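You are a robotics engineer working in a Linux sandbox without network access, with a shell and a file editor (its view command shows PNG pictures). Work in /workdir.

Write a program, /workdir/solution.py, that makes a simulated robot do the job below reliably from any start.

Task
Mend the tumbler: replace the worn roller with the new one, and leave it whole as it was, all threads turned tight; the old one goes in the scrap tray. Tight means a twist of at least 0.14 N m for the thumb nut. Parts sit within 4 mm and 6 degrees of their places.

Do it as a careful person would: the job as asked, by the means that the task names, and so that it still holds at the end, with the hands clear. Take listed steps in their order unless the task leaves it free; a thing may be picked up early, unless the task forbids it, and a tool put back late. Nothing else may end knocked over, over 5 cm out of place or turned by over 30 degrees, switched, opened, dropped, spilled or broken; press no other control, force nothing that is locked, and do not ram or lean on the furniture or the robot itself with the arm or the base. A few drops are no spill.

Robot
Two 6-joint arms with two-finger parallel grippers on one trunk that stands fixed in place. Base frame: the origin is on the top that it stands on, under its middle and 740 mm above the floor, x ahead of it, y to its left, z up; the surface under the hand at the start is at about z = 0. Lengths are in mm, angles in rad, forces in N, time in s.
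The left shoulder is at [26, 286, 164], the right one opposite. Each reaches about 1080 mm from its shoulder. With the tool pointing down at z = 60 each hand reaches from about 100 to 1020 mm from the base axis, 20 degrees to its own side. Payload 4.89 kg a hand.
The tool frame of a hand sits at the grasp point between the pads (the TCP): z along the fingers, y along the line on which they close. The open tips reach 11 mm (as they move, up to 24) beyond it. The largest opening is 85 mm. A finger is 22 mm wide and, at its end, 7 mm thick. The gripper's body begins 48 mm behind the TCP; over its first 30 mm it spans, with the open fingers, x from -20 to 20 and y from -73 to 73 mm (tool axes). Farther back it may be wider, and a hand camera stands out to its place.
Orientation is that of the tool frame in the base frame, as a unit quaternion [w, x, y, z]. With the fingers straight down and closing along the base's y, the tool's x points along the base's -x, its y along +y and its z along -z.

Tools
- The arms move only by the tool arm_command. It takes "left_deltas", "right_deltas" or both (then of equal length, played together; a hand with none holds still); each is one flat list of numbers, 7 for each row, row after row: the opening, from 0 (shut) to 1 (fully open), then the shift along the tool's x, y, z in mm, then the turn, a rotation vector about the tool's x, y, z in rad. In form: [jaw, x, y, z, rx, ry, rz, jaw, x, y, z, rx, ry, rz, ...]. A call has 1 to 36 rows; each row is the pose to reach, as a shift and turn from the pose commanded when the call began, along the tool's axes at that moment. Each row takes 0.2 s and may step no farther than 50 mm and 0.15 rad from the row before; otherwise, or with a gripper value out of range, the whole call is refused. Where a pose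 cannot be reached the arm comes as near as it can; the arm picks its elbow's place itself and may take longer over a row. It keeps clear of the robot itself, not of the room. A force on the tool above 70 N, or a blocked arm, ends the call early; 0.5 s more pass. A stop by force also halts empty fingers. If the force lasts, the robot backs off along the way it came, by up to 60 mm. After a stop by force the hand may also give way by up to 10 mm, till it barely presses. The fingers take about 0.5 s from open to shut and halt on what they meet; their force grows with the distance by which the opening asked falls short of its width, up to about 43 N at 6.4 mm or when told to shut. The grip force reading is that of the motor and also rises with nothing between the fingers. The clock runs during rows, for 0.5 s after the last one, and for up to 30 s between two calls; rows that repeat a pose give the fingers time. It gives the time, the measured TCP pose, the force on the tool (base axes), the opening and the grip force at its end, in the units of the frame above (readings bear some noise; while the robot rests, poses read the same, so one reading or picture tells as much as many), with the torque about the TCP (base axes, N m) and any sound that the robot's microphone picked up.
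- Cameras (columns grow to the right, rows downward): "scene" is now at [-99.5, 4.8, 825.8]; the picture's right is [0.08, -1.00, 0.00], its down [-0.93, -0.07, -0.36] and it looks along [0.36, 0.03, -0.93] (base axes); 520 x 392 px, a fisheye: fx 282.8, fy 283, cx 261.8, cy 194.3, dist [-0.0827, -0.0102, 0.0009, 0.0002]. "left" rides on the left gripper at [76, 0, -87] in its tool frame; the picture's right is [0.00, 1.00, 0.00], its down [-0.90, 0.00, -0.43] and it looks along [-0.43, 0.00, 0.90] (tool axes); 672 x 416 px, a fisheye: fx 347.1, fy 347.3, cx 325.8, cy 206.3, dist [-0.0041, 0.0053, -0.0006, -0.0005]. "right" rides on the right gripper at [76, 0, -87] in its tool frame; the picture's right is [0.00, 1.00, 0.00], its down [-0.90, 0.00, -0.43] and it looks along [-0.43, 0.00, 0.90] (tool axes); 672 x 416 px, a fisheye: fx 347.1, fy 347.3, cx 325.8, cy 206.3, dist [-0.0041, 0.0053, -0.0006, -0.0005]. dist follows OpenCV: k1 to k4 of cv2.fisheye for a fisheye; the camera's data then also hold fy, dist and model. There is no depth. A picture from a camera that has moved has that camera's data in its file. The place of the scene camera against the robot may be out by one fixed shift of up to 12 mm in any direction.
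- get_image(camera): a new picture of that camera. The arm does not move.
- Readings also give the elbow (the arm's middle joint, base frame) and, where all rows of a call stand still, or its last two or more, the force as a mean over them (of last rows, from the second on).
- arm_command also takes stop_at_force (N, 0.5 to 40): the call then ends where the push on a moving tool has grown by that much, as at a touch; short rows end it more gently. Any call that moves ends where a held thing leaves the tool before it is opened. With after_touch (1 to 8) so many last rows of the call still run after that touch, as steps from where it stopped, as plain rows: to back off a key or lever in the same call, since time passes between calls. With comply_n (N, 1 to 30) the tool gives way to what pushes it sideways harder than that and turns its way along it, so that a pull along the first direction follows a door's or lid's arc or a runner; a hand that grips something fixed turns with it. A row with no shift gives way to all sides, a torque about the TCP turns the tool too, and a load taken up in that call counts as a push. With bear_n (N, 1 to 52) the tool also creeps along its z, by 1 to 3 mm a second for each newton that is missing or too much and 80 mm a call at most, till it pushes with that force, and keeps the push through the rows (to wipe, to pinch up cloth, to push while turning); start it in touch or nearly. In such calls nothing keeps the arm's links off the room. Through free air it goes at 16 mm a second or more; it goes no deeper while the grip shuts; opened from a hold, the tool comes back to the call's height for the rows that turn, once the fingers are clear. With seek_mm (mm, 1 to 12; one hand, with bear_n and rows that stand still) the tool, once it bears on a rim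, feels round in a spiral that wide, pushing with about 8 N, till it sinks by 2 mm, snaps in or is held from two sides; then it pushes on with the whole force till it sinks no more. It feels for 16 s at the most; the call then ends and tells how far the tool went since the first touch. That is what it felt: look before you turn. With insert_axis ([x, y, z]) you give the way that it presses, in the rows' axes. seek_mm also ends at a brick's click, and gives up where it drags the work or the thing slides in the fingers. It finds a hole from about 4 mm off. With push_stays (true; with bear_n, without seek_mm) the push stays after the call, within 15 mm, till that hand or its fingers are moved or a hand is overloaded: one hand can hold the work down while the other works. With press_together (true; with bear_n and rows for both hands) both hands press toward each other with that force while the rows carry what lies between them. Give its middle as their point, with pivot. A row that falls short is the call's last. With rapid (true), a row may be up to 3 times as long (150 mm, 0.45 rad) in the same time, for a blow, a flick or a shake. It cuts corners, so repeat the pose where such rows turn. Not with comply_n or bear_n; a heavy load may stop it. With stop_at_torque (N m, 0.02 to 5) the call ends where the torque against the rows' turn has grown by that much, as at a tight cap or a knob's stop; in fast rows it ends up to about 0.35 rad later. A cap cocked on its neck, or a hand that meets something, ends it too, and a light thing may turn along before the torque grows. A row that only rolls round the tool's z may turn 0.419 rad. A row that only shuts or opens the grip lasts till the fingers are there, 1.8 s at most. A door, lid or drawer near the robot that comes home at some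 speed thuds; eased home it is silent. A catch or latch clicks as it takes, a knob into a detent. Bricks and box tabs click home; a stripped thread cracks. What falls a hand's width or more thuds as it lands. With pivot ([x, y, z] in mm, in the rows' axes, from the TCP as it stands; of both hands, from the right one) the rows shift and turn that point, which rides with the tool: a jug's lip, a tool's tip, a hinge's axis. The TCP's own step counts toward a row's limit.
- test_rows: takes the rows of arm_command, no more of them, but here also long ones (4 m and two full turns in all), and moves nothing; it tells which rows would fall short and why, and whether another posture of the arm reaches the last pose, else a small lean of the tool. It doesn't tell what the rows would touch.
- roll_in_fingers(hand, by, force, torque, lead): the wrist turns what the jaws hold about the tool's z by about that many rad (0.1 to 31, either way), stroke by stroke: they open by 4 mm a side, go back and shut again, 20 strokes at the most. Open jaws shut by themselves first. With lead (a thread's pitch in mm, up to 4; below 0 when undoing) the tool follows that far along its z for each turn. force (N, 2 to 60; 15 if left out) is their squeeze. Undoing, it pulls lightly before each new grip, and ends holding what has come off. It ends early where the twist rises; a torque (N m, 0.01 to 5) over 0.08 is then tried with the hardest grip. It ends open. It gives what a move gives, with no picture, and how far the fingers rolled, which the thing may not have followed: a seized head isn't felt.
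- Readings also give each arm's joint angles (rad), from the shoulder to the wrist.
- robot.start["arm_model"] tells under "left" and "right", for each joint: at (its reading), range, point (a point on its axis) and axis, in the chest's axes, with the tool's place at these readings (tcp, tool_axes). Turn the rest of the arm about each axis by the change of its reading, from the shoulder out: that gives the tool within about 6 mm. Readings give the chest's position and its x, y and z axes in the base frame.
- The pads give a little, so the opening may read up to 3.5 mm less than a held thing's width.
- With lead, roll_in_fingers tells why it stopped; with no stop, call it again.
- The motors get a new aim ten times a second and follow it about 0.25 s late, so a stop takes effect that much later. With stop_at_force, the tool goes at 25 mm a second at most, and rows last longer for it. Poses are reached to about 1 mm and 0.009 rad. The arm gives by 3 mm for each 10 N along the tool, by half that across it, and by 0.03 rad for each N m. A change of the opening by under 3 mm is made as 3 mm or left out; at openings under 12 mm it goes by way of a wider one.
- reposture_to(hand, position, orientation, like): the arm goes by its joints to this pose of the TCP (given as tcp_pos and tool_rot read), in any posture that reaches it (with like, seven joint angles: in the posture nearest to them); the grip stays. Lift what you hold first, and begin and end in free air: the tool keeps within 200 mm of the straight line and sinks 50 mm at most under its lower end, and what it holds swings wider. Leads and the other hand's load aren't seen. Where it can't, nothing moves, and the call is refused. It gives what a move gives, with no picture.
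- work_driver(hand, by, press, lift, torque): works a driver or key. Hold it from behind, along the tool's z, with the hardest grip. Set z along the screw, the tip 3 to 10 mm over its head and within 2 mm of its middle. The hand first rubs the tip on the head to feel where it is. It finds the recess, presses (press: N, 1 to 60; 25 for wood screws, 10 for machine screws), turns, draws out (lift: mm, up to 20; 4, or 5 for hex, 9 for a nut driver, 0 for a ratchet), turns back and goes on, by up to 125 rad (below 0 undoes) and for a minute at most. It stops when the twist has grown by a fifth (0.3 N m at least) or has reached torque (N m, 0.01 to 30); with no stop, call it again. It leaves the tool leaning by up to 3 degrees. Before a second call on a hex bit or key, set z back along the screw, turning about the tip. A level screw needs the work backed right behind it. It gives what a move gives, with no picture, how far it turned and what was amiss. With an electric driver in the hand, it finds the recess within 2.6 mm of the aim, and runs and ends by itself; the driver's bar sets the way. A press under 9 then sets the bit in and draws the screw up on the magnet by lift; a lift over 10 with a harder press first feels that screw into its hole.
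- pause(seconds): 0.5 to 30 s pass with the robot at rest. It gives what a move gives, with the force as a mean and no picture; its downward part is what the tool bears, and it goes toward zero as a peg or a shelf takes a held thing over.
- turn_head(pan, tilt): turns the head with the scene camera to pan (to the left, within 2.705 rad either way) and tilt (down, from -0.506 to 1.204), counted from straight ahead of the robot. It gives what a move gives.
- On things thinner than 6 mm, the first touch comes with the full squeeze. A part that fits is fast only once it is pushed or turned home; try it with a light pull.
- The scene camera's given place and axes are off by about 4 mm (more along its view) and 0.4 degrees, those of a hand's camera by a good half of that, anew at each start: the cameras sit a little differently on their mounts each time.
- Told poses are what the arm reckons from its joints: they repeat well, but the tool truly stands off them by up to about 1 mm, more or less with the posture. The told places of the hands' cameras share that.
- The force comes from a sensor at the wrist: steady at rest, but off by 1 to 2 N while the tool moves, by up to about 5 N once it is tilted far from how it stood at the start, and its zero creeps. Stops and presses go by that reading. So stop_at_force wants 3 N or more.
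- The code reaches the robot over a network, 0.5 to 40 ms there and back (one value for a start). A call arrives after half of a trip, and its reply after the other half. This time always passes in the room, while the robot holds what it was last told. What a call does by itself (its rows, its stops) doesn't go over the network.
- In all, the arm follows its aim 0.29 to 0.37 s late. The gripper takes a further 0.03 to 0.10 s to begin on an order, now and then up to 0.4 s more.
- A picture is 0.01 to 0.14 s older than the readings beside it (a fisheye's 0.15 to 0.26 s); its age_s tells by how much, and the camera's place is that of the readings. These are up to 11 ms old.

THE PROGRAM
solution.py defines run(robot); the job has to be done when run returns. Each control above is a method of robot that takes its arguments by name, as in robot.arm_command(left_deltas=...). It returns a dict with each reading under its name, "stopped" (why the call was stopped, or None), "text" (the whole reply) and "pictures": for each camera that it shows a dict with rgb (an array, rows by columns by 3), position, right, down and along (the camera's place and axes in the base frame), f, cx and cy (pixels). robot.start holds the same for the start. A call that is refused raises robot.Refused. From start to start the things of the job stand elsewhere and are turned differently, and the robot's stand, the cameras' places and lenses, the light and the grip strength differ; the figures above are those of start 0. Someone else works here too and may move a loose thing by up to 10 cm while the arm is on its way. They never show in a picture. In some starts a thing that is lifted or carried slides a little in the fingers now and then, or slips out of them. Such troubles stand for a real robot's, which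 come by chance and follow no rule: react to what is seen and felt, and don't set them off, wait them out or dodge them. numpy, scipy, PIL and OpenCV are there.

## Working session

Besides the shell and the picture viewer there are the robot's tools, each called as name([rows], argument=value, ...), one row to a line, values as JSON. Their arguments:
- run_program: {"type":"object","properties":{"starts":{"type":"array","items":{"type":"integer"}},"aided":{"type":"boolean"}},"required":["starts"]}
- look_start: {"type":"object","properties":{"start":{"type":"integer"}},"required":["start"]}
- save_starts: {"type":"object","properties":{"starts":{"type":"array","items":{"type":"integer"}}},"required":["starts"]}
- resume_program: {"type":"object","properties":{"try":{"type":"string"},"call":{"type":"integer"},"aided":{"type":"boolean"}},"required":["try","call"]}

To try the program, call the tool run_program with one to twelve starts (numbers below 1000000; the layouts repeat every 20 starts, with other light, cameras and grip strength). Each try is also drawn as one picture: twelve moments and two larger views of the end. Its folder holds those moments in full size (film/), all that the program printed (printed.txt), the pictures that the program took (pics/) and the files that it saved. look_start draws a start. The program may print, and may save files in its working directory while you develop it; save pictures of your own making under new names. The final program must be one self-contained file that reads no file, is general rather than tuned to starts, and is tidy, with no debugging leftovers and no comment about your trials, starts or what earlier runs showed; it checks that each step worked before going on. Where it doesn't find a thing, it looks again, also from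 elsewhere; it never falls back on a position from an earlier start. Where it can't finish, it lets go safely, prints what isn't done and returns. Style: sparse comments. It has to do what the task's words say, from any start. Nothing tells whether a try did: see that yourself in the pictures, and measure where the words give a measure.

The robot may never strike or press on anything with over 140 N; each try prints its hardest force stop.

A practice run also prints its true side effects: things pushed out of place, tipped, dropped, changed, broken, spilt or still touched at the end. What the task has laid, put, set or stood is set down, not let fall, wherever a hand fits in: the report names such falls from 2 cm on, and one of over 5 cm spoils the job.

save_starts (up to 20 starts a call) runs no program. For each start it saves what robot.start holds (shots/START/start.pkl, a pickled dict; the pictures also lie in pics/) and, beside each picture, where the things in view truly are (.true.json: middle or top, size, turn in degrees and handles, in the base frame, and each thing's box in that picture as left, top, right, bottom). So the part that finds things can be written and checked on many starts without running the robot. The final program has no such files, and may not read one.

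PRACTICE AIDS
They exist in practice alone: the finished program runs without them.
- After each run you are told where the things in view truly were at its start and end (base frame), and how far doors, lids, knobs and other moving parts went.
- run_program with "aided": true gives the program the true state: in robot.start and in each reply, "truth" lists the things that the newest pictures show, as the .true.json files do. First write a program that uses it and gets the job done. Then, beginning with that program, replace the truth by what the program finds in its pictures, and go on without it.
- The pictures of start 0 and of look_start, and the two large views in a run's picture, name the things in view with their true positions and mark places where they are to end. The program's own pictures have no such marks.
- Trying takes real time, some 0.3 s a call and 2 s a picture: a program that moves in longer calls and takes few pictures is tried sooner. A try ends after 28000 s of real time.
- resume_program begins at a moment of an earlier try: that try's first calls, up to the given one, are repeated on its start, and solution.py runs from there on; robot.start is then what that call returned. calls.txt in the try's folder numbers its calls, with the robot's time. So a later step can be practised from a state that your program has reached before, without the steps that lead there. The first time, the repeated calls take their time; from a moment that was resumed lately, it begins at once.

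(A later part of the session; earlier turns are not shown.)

run_program(starts=[100,101,102,103,104,105,106,107,108,109])

```text
start 100: the program ran to its end; ended at 1261 s after 326 calls; force stops 0; side effects: none; picture: runs/029_start100/film.png
truly, at the start (base frame, mm): rock tumbler base middle [397.0, -77.0, 51.0], turned -136.0 degrees; black idle roller middle [416.0, -89.0, 70.0], turned -136.0 degrees; new roller middle [219.0, 15.0, 12.0], turned -86.0 degrees; bearing keeper middle [445.0, -29.0, 83.0], turned -136.0 degrees; bearing keeper middle [356.0, -117.0, 83.0], turned -136.0 degrees; tumbler barrel middle [401.0, -73.0, 101.0], turned -136.0 degrees; thumb nut middle [445.0, -30.0, 97.0], turned -136.0 degrees; thumb nut middle [357.0, -116.0, 97.0], turned -136.0 degrees; worn roller middle [382.0, -61.0, 70.0], turned -136.0 degrees; scrap tray top [401.0, 165.0, 4.0], turned -90.0 degrees; leaflet middle [620.0, -50.0, 133.0], turned -90.0 degrees; purple amethyst sprig middle [488.0, -490.0, 36.0], turned -90.0 degrees; steel parts tray middle [351.0, -295.0, 7.0], turned -90.0 degrees; orange carnelian sprig middle [427.0, -490.0, 36.0], turned -90.0 degrees; orange carnelian sprig middle [366.0, -490.0, 36.0], turned -90.0 degrees; red garnet sprig middle [488.0, -550.0, 36.0], turned -90.0 degrees
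truly, at the end (base frame, mm): rock tumbler base middle [396.0, -76.0, 51.0], turned -135.0 degrees; black idle roller middle [416.0, -89.0, 70.0], turned -135.0 degrees; new roller middle [381.0, -60.0, 70.0], turned -135.0 degrees; bearing keeper middle [445.0, -29.0, 83.0], turned -135.0 degrees; bearing keeper middle [356.0, -116.0, 83.0], turned -136.0 degrees; tumbler barrel middle [400.0, -73.0, 100.0], turned -135.0 degrees; thumb nut middle [444.0, -29.0, 97.0], turned -130.0 degrees; thumb nut middle [356.0, -117.0, 97.0], turned -156.0 degrees; worn roller middle [401.0, 169.0, 16.0], turned 90.0 degrees; scrap tray top [401.0, 165.0, 4.0], turned -90.0 degrees; orange carnelian sprig middle [427.0, -490.0, 36.0], turned -90.0 degrees; orange carnelian sprig middle [366.0, -490.0, 36.0], turned -90.0 degrees; purple amethyst sprig middle [488.0, -490.0, 36.0], turned -90.0 degrees; green aventurine sprig middle [305.0, -490.0, 36.0], turned -90.0 degrees; green aventurine sprig middle [427.0, -550.0, 36.0], turned -90.0 degrees; yellow citrine sprig middle [366.0, -550.0, 36.0], turned -90.0 degrees
The tumbler is mended.

start 101: the program ran to its end; ended at 1275 s after 327 calls; force stops 0; side effects: none; picture: runs/029_start101/film.png
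truly, at the start (base frame, mm): rock tumbler base middle [338.0, -60.0, 51.0], turned -88.0 degrees; black idle roller middle [360.0, -54.0, 70.0], turned -88.0 degrees; new roller middle [162.0, 110.0, 17.0], turned 139.0 degrees; bearing keeper middle [336.0, 8.0, 83.0], turned -88.0 degrees; bearing keeper middle [340.0, -117.0, 83.0], turned -88.0 degrees; tumbler barrel middle [338.0, -55.0, 101.0], turned -88.0 degrees; thumb nut middle [336.0, 7.0, 97.0], turned -88.0 degrees; thumb nut middle [340.0, -117.0, 97.0], turned -88.0 degrees; worn roller middle [316.0, -60.0, 70.0], turned -88.0 degrees; scrap tray top [401.0, 165.0, 4.0], turned -90.0 degrees; leaflet middle [616.0, -9.0, 133.0], turned -91.0 degrees; purple amethyst sprig middle [488.0, -490.0, 36.0], turned -90.0 degrees; scrap tray middle [401.0, 165.0, 14.0], turned -90.0 degrees; orange carnelian sprig middle [427.0, -490.0, 36.0], turned -90.0 degrees; steel parts tray middle [351.0, -295.0, 7.0], turned -90.0 degrees; leaflet middle [630.0, -600.0, 133.0], turned -90.0 degrees
truly, at the end (base frame, mm): rock tumbler base middle [335.0, -60.0, 51.0], turned -89.0 degrees; black idle roller middle [357.0, -55.0, 70.0], turned -89.0 degrees; new roller middle [312.0, -60.0, 70.0], turned -89.0 degrees; bearing keeper middle [334.0, 7.0, 83.0], turned -89.0 degrees; bearing keeper middle [336.0, -118.0, 83.0], turned -89.0 degrees; tumbler barrel middle [335.0, -55.0, 100.0], turned -89.0 degrees; thumb nut middle [333.0, 7.0, 97.0], turned -133.0 degrees; thumb nut middle [336.0, -117.0, 97.0], turned -11.0 degrees; worn roller middle [401.0, 162.0, 16.0], turned -90.0 degrees; scrap tray top [401.0, 165.0, 4.0], turned -90.0 degrees; orange carnelian sprig middle [427.0, -490.0, 36.0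], turned -90.0 degrees; orange carnelian sprig middle [366.0, -490.0, 36.0], turned -90.0 degrees; purple amethyst sprig middle [488.0, -490.0, 36.0], turned -90.0 degrees; green aventurine sprig middle [305.0, -490.0, 36.0], turned -90.0 degrees; green aventurine sprig middle [427.0, -550.0, 36.0], turned -90.0 degrees; yellow citrine sprig middle [366.0, -550.0, 36.0], turned -90.0 degrees
The tumbler is mended.

start 102: the program ran to its end; ended at 1300 s after 351 calls; force stops 0; side effects: tumbler cradle was pushed out of place; picture: runs/029_start102/film.png
truly, at the start (base frame, mm): rock tumbler base middle [190.0, 2.0, 51.0], turned -66.0 degrees; black idle roller middle [208.0, 15.0, 70.0], turned -66.0 degrees; new roller middle [198.0, 231.0, 16.0], turned -44.0 degrees; bearing keeper middle [162.0, 63.0, 83.0], turned -66.0 degrees; bearing keeper middle [213.0, -50.0, 83.0], turned -66.0 degrees; tumbler barrel middle [188.0, 6.0, 101.0], turned -66.0 degrees; thumb nut middle [162.0, 63.0, 97.0], turned -66.0 degrees; thumb nut middle [213.0, -50.0, 97.0], turned -66.0 degrees; worn roller middle [170.0, -7.0, 70.0], turned -66.0 degrees; scrap tray top [351.0, 215.0, 4.0], turned -90.0 degrees; leaflet middle [559.0, -24.0, 133.0], turned -86.0 degrees; scrap tray middle [351.0, 215.0, 14.0], turned -90.0 degrees; address label middle [232.0, 665.0, 75.0], turned -90.0 degrees; label feeder middle [272.0, 665.0, 38.0], turned -90.0 degrees
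truly, at the end (base frame, mm): rock tumbler base middle [187.0, 0.0, 51.0], turned -67.0 degrees; black idle roller middle [206.0, 14.0, 70.0], turned -67.0 degrees; new roller middle [166.0, -8.0, 70.0], turned -67.0 degrees; bearing keeper middle [161.0, 62.0, 83.0], turned -67.0 degrees; bearing keeper middle [209.0, -52.0, 83.0], turned -67.0 degrees; tumbler barrel middle [185.0, 6.0, 100.0], turned -67.0 degrees; thumb nut middle [161.0, 61.0, 97.0], turned 138.0 degrees; thumb nut middle [210.0, -53.0, 97.0], turned -162.0 degrees; worn roller middle [351.0, 218.0, 16.0], turned 90.0 degrees; scrap tray top [352.0, 216.0, 4.0], turned -90.0 degrees; purple amethyst sprig middle [438.0, -440.0, 36.0], turned -90.0 degrees; orange carnelian sprig middle [377.0, -440.0, 36.0], turned -90.0 degrees; red garnet sprig middle [438.0, -500.0, 36.0], turned -90.0 degrees; green aventurine sprig middle [377.0, -500.0, 36.0], turned -90.0 degrees; orange carnelian sprig middle [316.0, -440.0, 36.0], turned -90.0 degrees; yellow citrine sprig middle [316.0, -500.0, 36.0], turned -90.0 degrees
remove worn roller: it slipped out of the fingers
The tumbler is mended.

start 103: the program ran to its end; ended at 1210 s after 334 calls; force stops 0; side effects: none; picture: runs/029_start103/film.png
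truly, at the start (base frame, mm): rock tumbler base middle [278.0, -74.0, 51.0], turned -98.0 degrees; black idle roller middle [301.0, -73.0, 70.0], turned -98.0 degrees; new roller middle [78.0, 143.0, 12.0], turned 85.0 degrees; bearing keeper middle [287.0, -8.0, 83.0], turned -98.0 degrees; bearing keeper middle [271.0, -131.0, 83.0], turned -98.0 degrees; tumbler barrel middle [279.0, -69.0, 101.0], turned -98.0 degrees; thumb nut middle [287.0, -8.0, 97.0], turned -98.0 degrees; thumb nut middle [271.0, -131.0, 97.0], turned -98.0 degrees; worn roller middle [257.0, -71.0, 70.0], turned -98.0 degrees; scrap tray top [401.0, 165.0, 4.0], turned -90.0 degrees; purple amethyst sprig middle [488.0, -490.0, 36.0], turned -90.0 degrees; leaflet middle [630.0, -600.0, 133.0], turned -90.0 degrees; red garnet sprig middle [488.0, -550.0, 36.0], turned -90.0 degrees; orange carnelian sprig middle [427.0, -490.0, 36.0], turned -90.0 degrees; leaflet middle [581.0, -60.0, 133.0], turned -87.0 degrees; scrap tray middle [401.0, 165.0, 14.0], turned -90.0 degrees
truly, at the end (base frame, mm): rock tumbler base middle [277.0, -75.0, 51.0], turned -98.0 degrees; black idle roller middle [300.0, -72.0, 70.0], turned -98.0 degrees; new roller middle [255.0, -71.0, 70.0], turned -98.0 degrees; bearing keeper middle [286.0, -8.0, 83.0], turned -98.0 degrees; bearing keeper middle [269.0, -131.0, 83.0], turned -98.0 degrees; tumbler barrel middle [277.0, -70.0, 100.0], turned -98.0 degrees; thumb nut middle [286.0, -8.0, 97.0], turned -102.0 degrees; thumb nut middle [269.0, -131.0, 97.0], turned 78.0 degrees; worn roller middle [401.0, 160.0, 16.0], turned -90.0 degrees; scrap tray top [401.0, 165.0, 4.0], turned -90.0 degrees; orange carnelian sprig middle [427.0, -490.0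, 36.0], turned -90.0 degrees; orange carnelian sprig middle [366.0, -490.0, 36.0], turned -90.0 degrees; purple amethyst sprig middle [488.0, -490.0, 36.0], turned -90.0 degrees; green aventurine sprig middle [305.0, -490.0, 36.0], turned -90.0 degrees; green aventurine sprig middle [427.0, -550.0, 36.0], turned -90.0 degrees; yellow citrine sprig middle [366.0, -550.0, 36.0], turned -90.0 degrees
The tumbler is mended.

start 104: the program ran to its end; ended at 1269 s after 328 calls; force stops 0; side effects: none; picture: runs/029_start104/film.png
truly, at the start (base frame, mm): rock tumbler base middle [359.0, -84.0, 51.0], turned -94.0 degrees; black idle roller middle [381.0, -80.0, 70.0], turned -94.0 degrees; new roller middle [176.0, 83.0, 12.0], turned -5.0 degrees; bearing keeper middle [364.0, -17.0, 83.0], turned -94.0 degrees; bearing keeper middle [355.0, -141.0, 83.0], turned -94.0 degrees; tumbler barrel middle [359.0, -79.0, 101.0], turned -94.0 degrees; thumb nut middle [364.0, -17.0, 97.0], turned -94.0 degrees; thumb nut middle [355.0, -140.0, 97.0], turned -94.0 degrees; worn roller middle [337.0, -82.0, 70.0], turned -94.0 degrees; scrap tray top [401.0, 165.0, 4.0], turned -90.0 degrees; leaflet middle [585.0, -95.0, 133.0], turned -88.0 degrees; scrap tray middle [401.0, 165.0, 14.0], turned -90.0 degrees; steel parts tray middle [351.0, -295.0, 7.0], turned -90.0 degrees; roller cradle middle [268.0, 153.0, 13.0], turned -62.0 degrees; purple amethyst sprig middle [488.0, -490.0, 36.0], turned -90.0 degrees; orange carnelian sprig middle [427.0, -490.0, 36.0], turned -90.0 degrees
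truly, at the end (base frame, mm): rock tumbler base middle [356.0, -84.0, 51.0], turned -94.0 degrees; black idle roller middle [379.0, -80.0, 70.0], turned -94.0 degrees; new roller middle [334.0, -81.0, 70.0], turned -94.0 degrees; bearing keeper middle [361.0, -16.0, 83.0], turned -95.0 degrees; bearing keeper middle [352.0, -140.0, 83.0], turned -94.0 degrees; tumbler barrel middle [357.0, -79.0, 100.0], turned -94.0 degrees; thumb nut middle [361.0, -17.0, 97.0], turned 80.0 degrees; thumb nut middle [352.0, -141.0, 97.0], turned -101.0 degrees; worn roller middle [402.0, 161.0, 16.0], turned -90.0 degrees; scrap tray top [401.0, 165.0, 4.0], turned -90.0 degrees; orange carnelian sprig middle [427.0, -490.0, 36.0], turned -90.0 degrees; orange carnelian sprig middle [366.0, -490.0, 36.0], turned -90.0 degrees; purple amethyst sprig middle [488.0, -490.0, 36.0], turned -90.0 degrees; green aventurine sprig middle [305.0, -490.0, 36.0], turned -90.0 degrees; green aventurine sprig middle [427.0, -550.0, 36.0], turned -90.0 degrees; yellow citrine sprig middle [366.0, -550.0, 36.0], turned -90.0 degrees
The tumbler is mended.

start 105: the program ran to its end; ended at 1266 s after 327 calls; force stops 0; side effects: none; picture: runs/029_start105/film.png
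truly, at the start (base frame, mm): rock tumbler base middle [264.0, -80.0, 51.0], turned -82.0 degrees; black idle roller middle [286.0, -73.0, 70.0], turned -82.0 degrees; new roller middle [379.0, -80.0, 12.0], turned 95.0 degrees; bearing keeper middle [256.0, -14.0, 83.0], turned -82.0 degrees; bearing keeper middle [272.0, -137.0, 83.0], turned -82.0 degrees; tumbler barrel middle [264.0, -75.0, 101.0], turned -82.0 degrees; thumb nut middle [256.0, -14.0, 97.0], turned -82.0 degrees; thumb nut middle [272.0, -137.0, 97.0], turned -82.0 degrees; worn roller middle [243.0, -83.0, 70.0], turned -82.0 degrees; scrap tray top [401.0, 165.0, 4.0], turned -90.0 degrees; leaflet middle [593.0, -108.0, 133.0], turned -87.0 degrees; scrap tray middle [401.0, 165.0, 14.0], turned -90.0 degrees; purple amethyst sprig middle [488.0, -490.0, 36.0], turned -90.0 degrees; steel parts tray middle [351.0, -295.0, 7.0], turned -90.0 degrees; orange carnelian sprig middle [427.0, -490.0, 36.0], turned -90.0 degrees; orange carnelian sprig middle [366.0, -490.0, 36.0], turned -90.0 degrees
truly, at the end (base frame, mm): rock tumbler base middle [261.0, -81.0, 51.0], turned -83.0 degrees; black idle roller middle [283.0, -74.0, 70.0], turned -83.0 degrees; new roller middle [239.0, -84.0, 70.0], turned -83.0 degrees; bearing keeper middle [253.0, -15.0, 83.0], turned -83.0 degrees; bearing keeper middle [268.0, -138.0, 83.0], turned -83.0 degrees; tumbler barrel middle [260.0, -75.0, 100.0], turned -83.0 degrees; thumb nut middle [253.0, -15.0, 97.0], turned -101.0 degrees; thumb nut middle [268.0, -138.0, 97.0], turned -101.0 degrees; worn roller middle [401.0, 162.0, 16.0], turned -90.0 degrees; scrap tray top [401.0, 165.0, 4.0], turned -90.0 degrees; orange carnelian sprig middle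 [427.0, -490.0, 36.0], turned -90.0 degrees; orange carnelian sprig middle [366.0, -490.0, 36.0], turned -90.0 degrees; purple amethyst sprig middle [488.0, -490.0, 36.0], turned -90.0 degrees; green aventurine sprig middle [305.0, -490.0, 36.0], turned -90.0 degrees; green aventurine sprig middle [427.0, -550.0, 36.0], turned -90.0 degrees; yellow citrine sprig middle [366.0, -550.0, 36.0], turned -90.0 degrees
The tumbler is mended.

start 106: the program ran to its end; ended at 1221 s after 316 calls; force stops 0; side effects: none; picture: runs/029_start106/film.png
truly, at the start (base frame, mm): rock tumbler base middle [415.0, -70.0, 51.0], turned -101.0 degrees; black idle roller middle [438.0, -69.0, 70.0], turned -101.0 degrees; new roller middle [205.0, 118.0, 12.0], turned -102.0 degrees; bearing keeper middle [428.0, -4.0, 83.0], turned -101.0 degrees; bearing keeper middle [404.0, -126.0, 83.0], turned -101.0 degrees; tumbler barrel middle [416.0, -65.0, 101.0], turned -101.0 degrees; thumb nut middle [428.0, -4.0, 97.0], turned -101.0 degrees; thumb nut middle [404.0, -126.0, 97.0], turned -101.0 degrees; worn roller middle [394.0, -65.0, 70.0], turned -101.0 degrees; scrap tray top [401.0, 165.0, 4.0], turned -90.0 degrees; leaflet middle [602.0, -80.0, 133.0], turned -91.0 degrees; purple amethyst sprig middle [488.0, -490.0, 36.0], turned -90.0 degrees; orange carnelian sprig middle [427.0, -490.0, 36.0], turned -90.0 degrees; steel parts tray middle [351.0, -295.0, 7.0], turned -90.0 degrees; orange carnelian sprig middle [366.0, -490.0, 36.0], turned -90.0 degrees; red garnet sprig middle [488.0, -550.0, 36.0], turned -90.0 degrees
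truly, at the end (base frame, mm): rock tumbler base middle [413.0, -70.0, 51.0], turned -102.0 degrees; black idle roller middle [436.0, -69.0, 70.0], turned -102.0 degrees; new roller middle [391.0, -65.0, 70.0], turned -102.0 degrees; bearing keeper middle [427.0, -4.0, 83.0], turned -101.0 degrees; bearing keeper middle [402.0, -126.0, 83.0], turned -102.0 degrees; tumbler barrel middle [414.0, -66.0, 100.0], turned -102.0 degrees; thumb nut middle [426.0, -4.0, 97.0], turned -102.0 degrees; thumb nut middle [401.0, -126.0, 97.0], turned -102.0 degrees; worn roller middle [401.0, 170.0, 16.0], turned 91.0 degrees; scrap tray top [401.0, 165.0, 4.0], turned -90.0 degrees; orange carnelian sprig middle [427.0, -490.0, 36.0], turned -90.0 degrees; orange carnelian sprig middle [366.0, -490.0, 36.0], turned -90.0 degrees; purple amethyst sprig middle [488.0, -490.0, 36.0], turned -90.0 degrees; green aventurine sprig middle [305.0, -490.0, 36.0], turned -90.0 degrees; green aventurine sprig middle [427.0, -550.0, 36.0], turned -90.0 degrees; yellow citrine sprig middle [366.0, -550.0, 36.0], turned -90.0 degrees
The tumbler is mended.

start 107: the program ran to its end; ended at 1248 s after 328 calls; force stops 0; side effects: none; picture: runs/029_start107/film.png
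truly, at the start (base frame, mm): rock tumbler base middle [238.0, -20.0, 51.0], turned -53.0 degrees; black idle roller middle [253.0, -3.0, 70.0], turned -53.0 degrees; new roller middle [267.0, 244.0, 12.0], turned 90.0 degrees; bearing keeper middle [198.0, 34.0, 83.0], turned -53.0 degrees; bearing keeper middle [272.0, -66.0, 83.0], turned -53.0 degrees; tumbler barrel middle [235.0, -16.0, 101.0], turned -53.0 degrees; thumb nut middle [198.0, 34.0, 97.0], turned -53.0 degrees; thumb nut middle [272.0, -66.0, 97.0], turned -53.0 degrees; worn roller middle [220.0, -33.0, 70.0], turned -53.0 degrees; scrap tray top [401.0, 165.0, 4.0], turned -90.0 degrees; leaflet middle [615.0, -107.0, 133.0], turned -88.0 degrees; steel parts tray middle [351.0, -295.0, 7.0], turned -90.0 degrees; scrap tray middle [401.0, 165.0, 14.0], turned -90.0 degrees; roller cradle middle [309.0, 197.0, 13.0], turned -88.0 degrees; purple amethyst sprig middle [488.0, -490.0, 36.0], turned -90.0 degrees; orange carnelian sprig middle [427.0, -490.0, 36.0], turned -90.0 degrees
truly, at the end (base frame, mm): rock tumbler base middle [235.0, -22.0, 51.0], turned -54.0 degrees; black idle roller middle [251.0, -5.0, 70.0], turned -54.0 degrees; new roller middle [217.0, -35.0, 70.0], turned -54.0 degrees; bearing keeper middle [196.0, 32.0, 83.0], turned -54.0 degrees; bearing keeper middle [270.0, -68.0, 83.0], turned -54.0 degrees; tumbler barrel middle [232.0, -18.0, 100.0], turned -54.0 degrees; thumb nut middle [196.0, 32.0, 97.0], turned -72.0 degrees; thumb nut middle [269.0, -68.0, 97.0], turned 18.0 degrees; worn roller middle [401.0, 166.0, 16.0], turned 90.0 degrees; scrap tray top [401.0, 165.0, 4.0], turned -90.0 degrees; orange carnelian sprig middle [427.0, -490.0, 36.0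], turned -90.0 degrees; orange carnelian sprig middle [366.0, -490.0, 36.0], turned -90.0 degrees; purple amethyst sprig middle [488.0, -490.0, 36.0], turned -90.0 degrees; green aventurine sprig middle [305.0, -490.0, 36.0], turned -90.0 degrees; green aventurine sprig middle [427.0, -550.0, 36.0], turned -90.0 degrees; yellow citrine sprig middle [366.0, -550.0, 36.0], turned -90.0 degrees
install new roller: the fingers met something
The tumbler is mended.

start 108: the program ran to its end; ended at 1236 s after 329 calls; force stops 0; side effects: none; picture: runs/029_start108/film.png
truly, at the start (base frame, mm): rock tumbler base middle [417.0, -61.0, 51.0], turned -81.0 degrees; black idle roller middle [438.0, -53.0, 70.0], turned -81.0 degrees; new roller middle [226.0, 224.0, 12.0], turned -83.0 degrees; bearing keeper middle [406.0, 5.0, 83.0], turned -81.0 degrees; bearing keeper middle [426.0, -117.0, 83.0], turned -81.0 degrees; tumbler barrel middle [416.0, -56.0, 101.0], turned -81.0 degrees; thumb nut middle [406.0, 5.0, 97.0], turned -81.0 degrees; thumb nut middle [426.0, -117.0, 97.0], turned -81.0 degrees; worn roller middle [395.0, -64.0, 70.0], turned -81.0 degrees; scrap tray top [401.0, 165.0, 4.0], turned -90.0 degrees; leaflet middle [615.0, -39.0, 133.0], turned -89.0 degrees; purple amethyst sprig middle [488.0, -490.0, 36.0], turned -90.0 degrees; steel parts tray middle [351.0, -295.0, 7.0], turned -90.0 degrees; orange carnelian sprig middle [427.0, -490.0, 36.0], turned -90.0 degrees; scrap tray middle [401.0, 165.0, 14.0], turned -90.0 degrees; red garnet sprig middle [488.0, -550.0, 36.0], turned -90.0 degrees
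truly, at the end (base frame, mm): rock tumbler base middle [415.0, -62.0, 51.0], turned -81.0 degrees; black idle roller middle [436.0, -53.0, 70.0], turned -81.0 degrees; new roller middle [392.0, -65.0, 70.0], turned -81.0 degrees; bearing keeper middle [404.0, 5.0, 83.0], turned -81.0 degrees; bearing keeper middle [423.0, -118.0, 83.0], turned -81.0 degrees; tumbler barrel middle [414.0, -57.0, 100.0], turned -81.0 degrees; thumb nut middle [404.0, 4.0, 97.0], turned 80.0 degrees; thumb nut middle [423.0, -118.0, 97.0], turned -101.0 degrees; worn roller middle [401.0, 162.0, 16.0], turned -90.0 degrees; scrap tray top [401.0, 165.0, 4.0], turned -90.0 degrees; orange carnelian sprig middle [427.0, -490.0, 36.0], turned -90.0 degrees; orange carnelian sprig middle [366.0, -490.0, 36.0], turned -90.0 degrees; purple amethyst sprig middle [488.0, -490.0, 36.0], turned -90.0 degrees; green aventurine sprig middle [305.0, -490.0, 36.0], turned -90.0 degrees; green aventurine sprig middle [427.0, -550.0, 36.0], turned -90.0 degrees; yellow citrine sprig middle [366.0, -550.0, 36.0], turned -90.0 degrees
install new roller: it slipped out of the fingers
The tumbler is mended.

start 109: the program ran to its end; ended at 1263 s after 318 calls; force stops 0; side effects: none; picture: runs/029_start109/film.png
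truly, at the start (base frame, mm): rock tumbler base middle [217.0, -13.0, 51.0], turned -89.0 degrees; black idle roller middle [239.0, -8.0, 70.0], turned -89.0 degrees; new roller middle [221.0, 187.0, 17.0], turned 161.0 degrees; bearing keeper middle [216.0, 54.0, 83.0], turned -89.0 degrees; bearing keeper middle [218.0, -70.0, 83.0], turned -89.0 degrees; tumbler barrel middle [217.0, -8.0, 101.0], turned -89.0 degrees; thumb nut middle [216.0, 54.0, 97.0], turned -89.0 degrees; thumb nut middle [218.0, -70.0, 97.0], turned -89.0 degrees; worn roller middle [195.0, -13.0, 70.0], turned -89.0 degrees; scrap tray top [416.0, 99.0, 4.0], turned 83.0 degrees; leaflet middle [615.0, -87.0, 133.0], turned -90.0 degrees; steel parts tray middle [351.0, -295.0, 7.0], turned -90.0 degrees; scrap tray middle [416.0, 99.0, 14.0], turned 83.0 degrees; purple amethyst sprig middle [488.0, -490.0, 36.0], turned -90.0 degrees; orange carnelian sprig middle [427.0, -490.0, 36.0], turned -90.0 degrees
truly, at the end (base frame, mm): rock tumbler base middle [215.0, -15.0, 51.0], turned -90.0 degrees; black idle roller middle [237.0, -10.0, 70.0], turned -90.0 degrees; new roller middle [193.0, -15.0, 70.0], turned -90.0 degrees; bearing keeper middle [215.0, 53.0, 83.0], turned -90.0 degrees; bearing keeper middle [214.0, -72.0, 83.0], turned -90.0 degrees; tumbler barrel middle [215.0, -9.0, 100.0], turned -90.0 degrees; thumb nut middle [215.0, 52.0, 97.0], turned 108.0 degrees; thumb nut middle [215.0, -72.0, 97.0], turned 168.0 degrees; worn roller middle [417.0, 100.0, 16.0], turned 83.0 degrees; scrap tray top [416.0, 99.0, 4.0], turned 83.0 degrees; orange carnelian sprig middle [427.0, -490.0, 36.0], turned -90.0 degrees; orange carnelian sprig middle [366.0, -490.0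, 36.0], turned -90.0 degrees; purple amethyst sprig middle [488.0, -490.0, 36.0], turned -90.0 degrees; green aventurine sprig middle [305.0, -490.0, 36.0], turned -90.0 degrees; green aventurine sprig middle [427.0, -550.0, 36.0], turned -90.0 degrees; yellow citrine sprig middle [366.0, -550.0, 36.0], turned -90.0 degrees
The tumbler is mended.
```

```bash
cd /workdir; cmp solution.py dev/final_029.py && echo same; wc -l solution.py; ls runs | tail -12; cat runs/029_start102/printed.txt | head -60; ls runs/029_start102
```

```text
same
1238 solution.py
028_start4
028_start5
029_start100
029_start101
029_start102
029_start103
029_start104
029_start105
029_start106
029_start107
029_start108
029_start109
remove worn roller: it slipped out of the fingers
The tumbler is mended.
calls.txt
film
film.png
pics
printed.txt
solution.py
```

View /workdir/runs/029_start102/film.png

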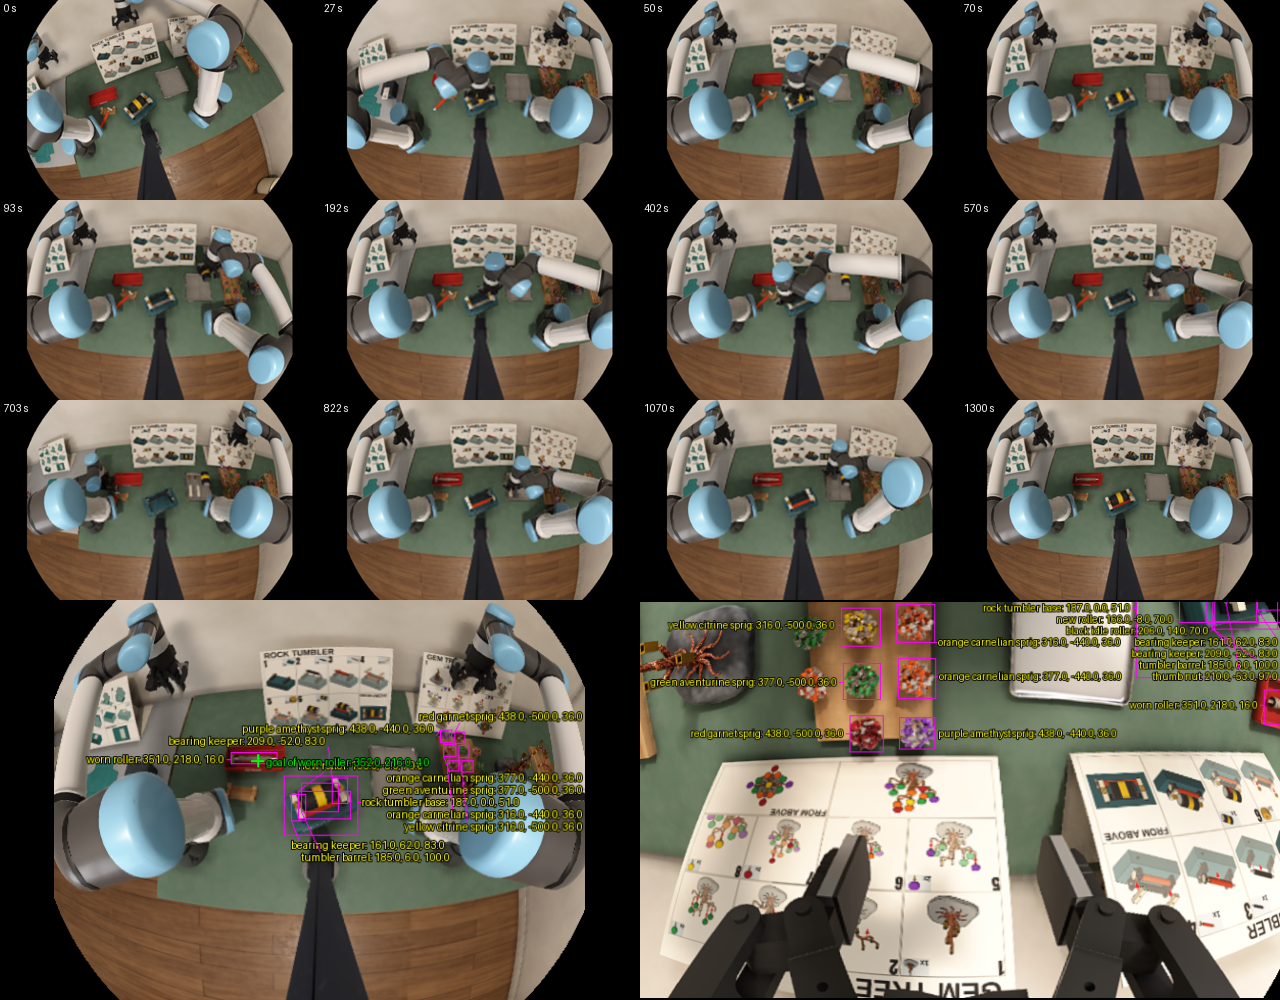

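```bash
cd /workdir; cat dev/v4.py; ls runs/029_start102/pics | grep png | tr '\n' ' '; echo; awk '{print substr($0,1,150)}' runs/029_start102/calls.txt | sed -n 1,5p; grep -n "" runs/029_start102/calls.txt | wc -l; ls runs/029_start102/film
```

```text
import sys,cv2,numpy as np,glob
run=sys.argv[1]; ims=[]
for i in sys.argv[2].split(','):
    im=cv2.imread(glob.glob(f'/workdir/runs/{run}/pics/{int(i):03d}_*.png')[0]); im=cv2.resize(im,(672,416)); cv2.putText(im,i,(5,25),0,.8,(0,0,255),2); ims.append(im)
if len(ims)%2: ims.append(0*ims[0])
cv2.imwrite('/tmp/m.png',np.vstack([np.hstack(ims[k:k+2]) for k in range(0,len(ims),2)]))
000_left.png 000_right.png 000_scene.png 005_scene.png 008_left.png 011_left.png 013_left.png 016_left.png 020_right.png 023_right.png 025_right.png 028_right.png 032_right.png 037_left.png 040_left.png 045_right.png 060_right.png 068_right.png 071_right.png 092_right.png 099_right.png 102_right.png 119_right.png 126_right.png 129_right.png 141_right.png 148_right.png 151_right.png 160_right.png 167_right.png 171_left.png 182_left.png 185_left.png 199_left.png 202_left.png 206_left.png 214_left.png 220_left.png 223_left.png 226_left.png 230_left.png 236_left.png 244_left.png 248_right.png 252_right.png 259_right.png 267_right.png 270_right.png 273_right.png 281_right.png 290_right.png 293_right.png 297_right.png 305_right.png 313_right.png 316_right.png 326_right.png 329_right.png 332_right.png 340_right.png 348_right.png 351_right.png 361_right.png 364_right.png 368_right.png 374_right.png 383_right.png 388_left.png 389_left.png 
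1 3.1 s arm_command
2 4.9 s arm_command
3 6.2 s turn_head
4 6.2 s get_image
5 20.7 s arm_command
351
00_0s.png
01_27s.png
02_50s.png
03_70s.png
04_93s.png
05_192s.png
06_402s.png
07_570s.png
08_703s.png
09_822s.png
10_1070s.png
11_1300s.png
```

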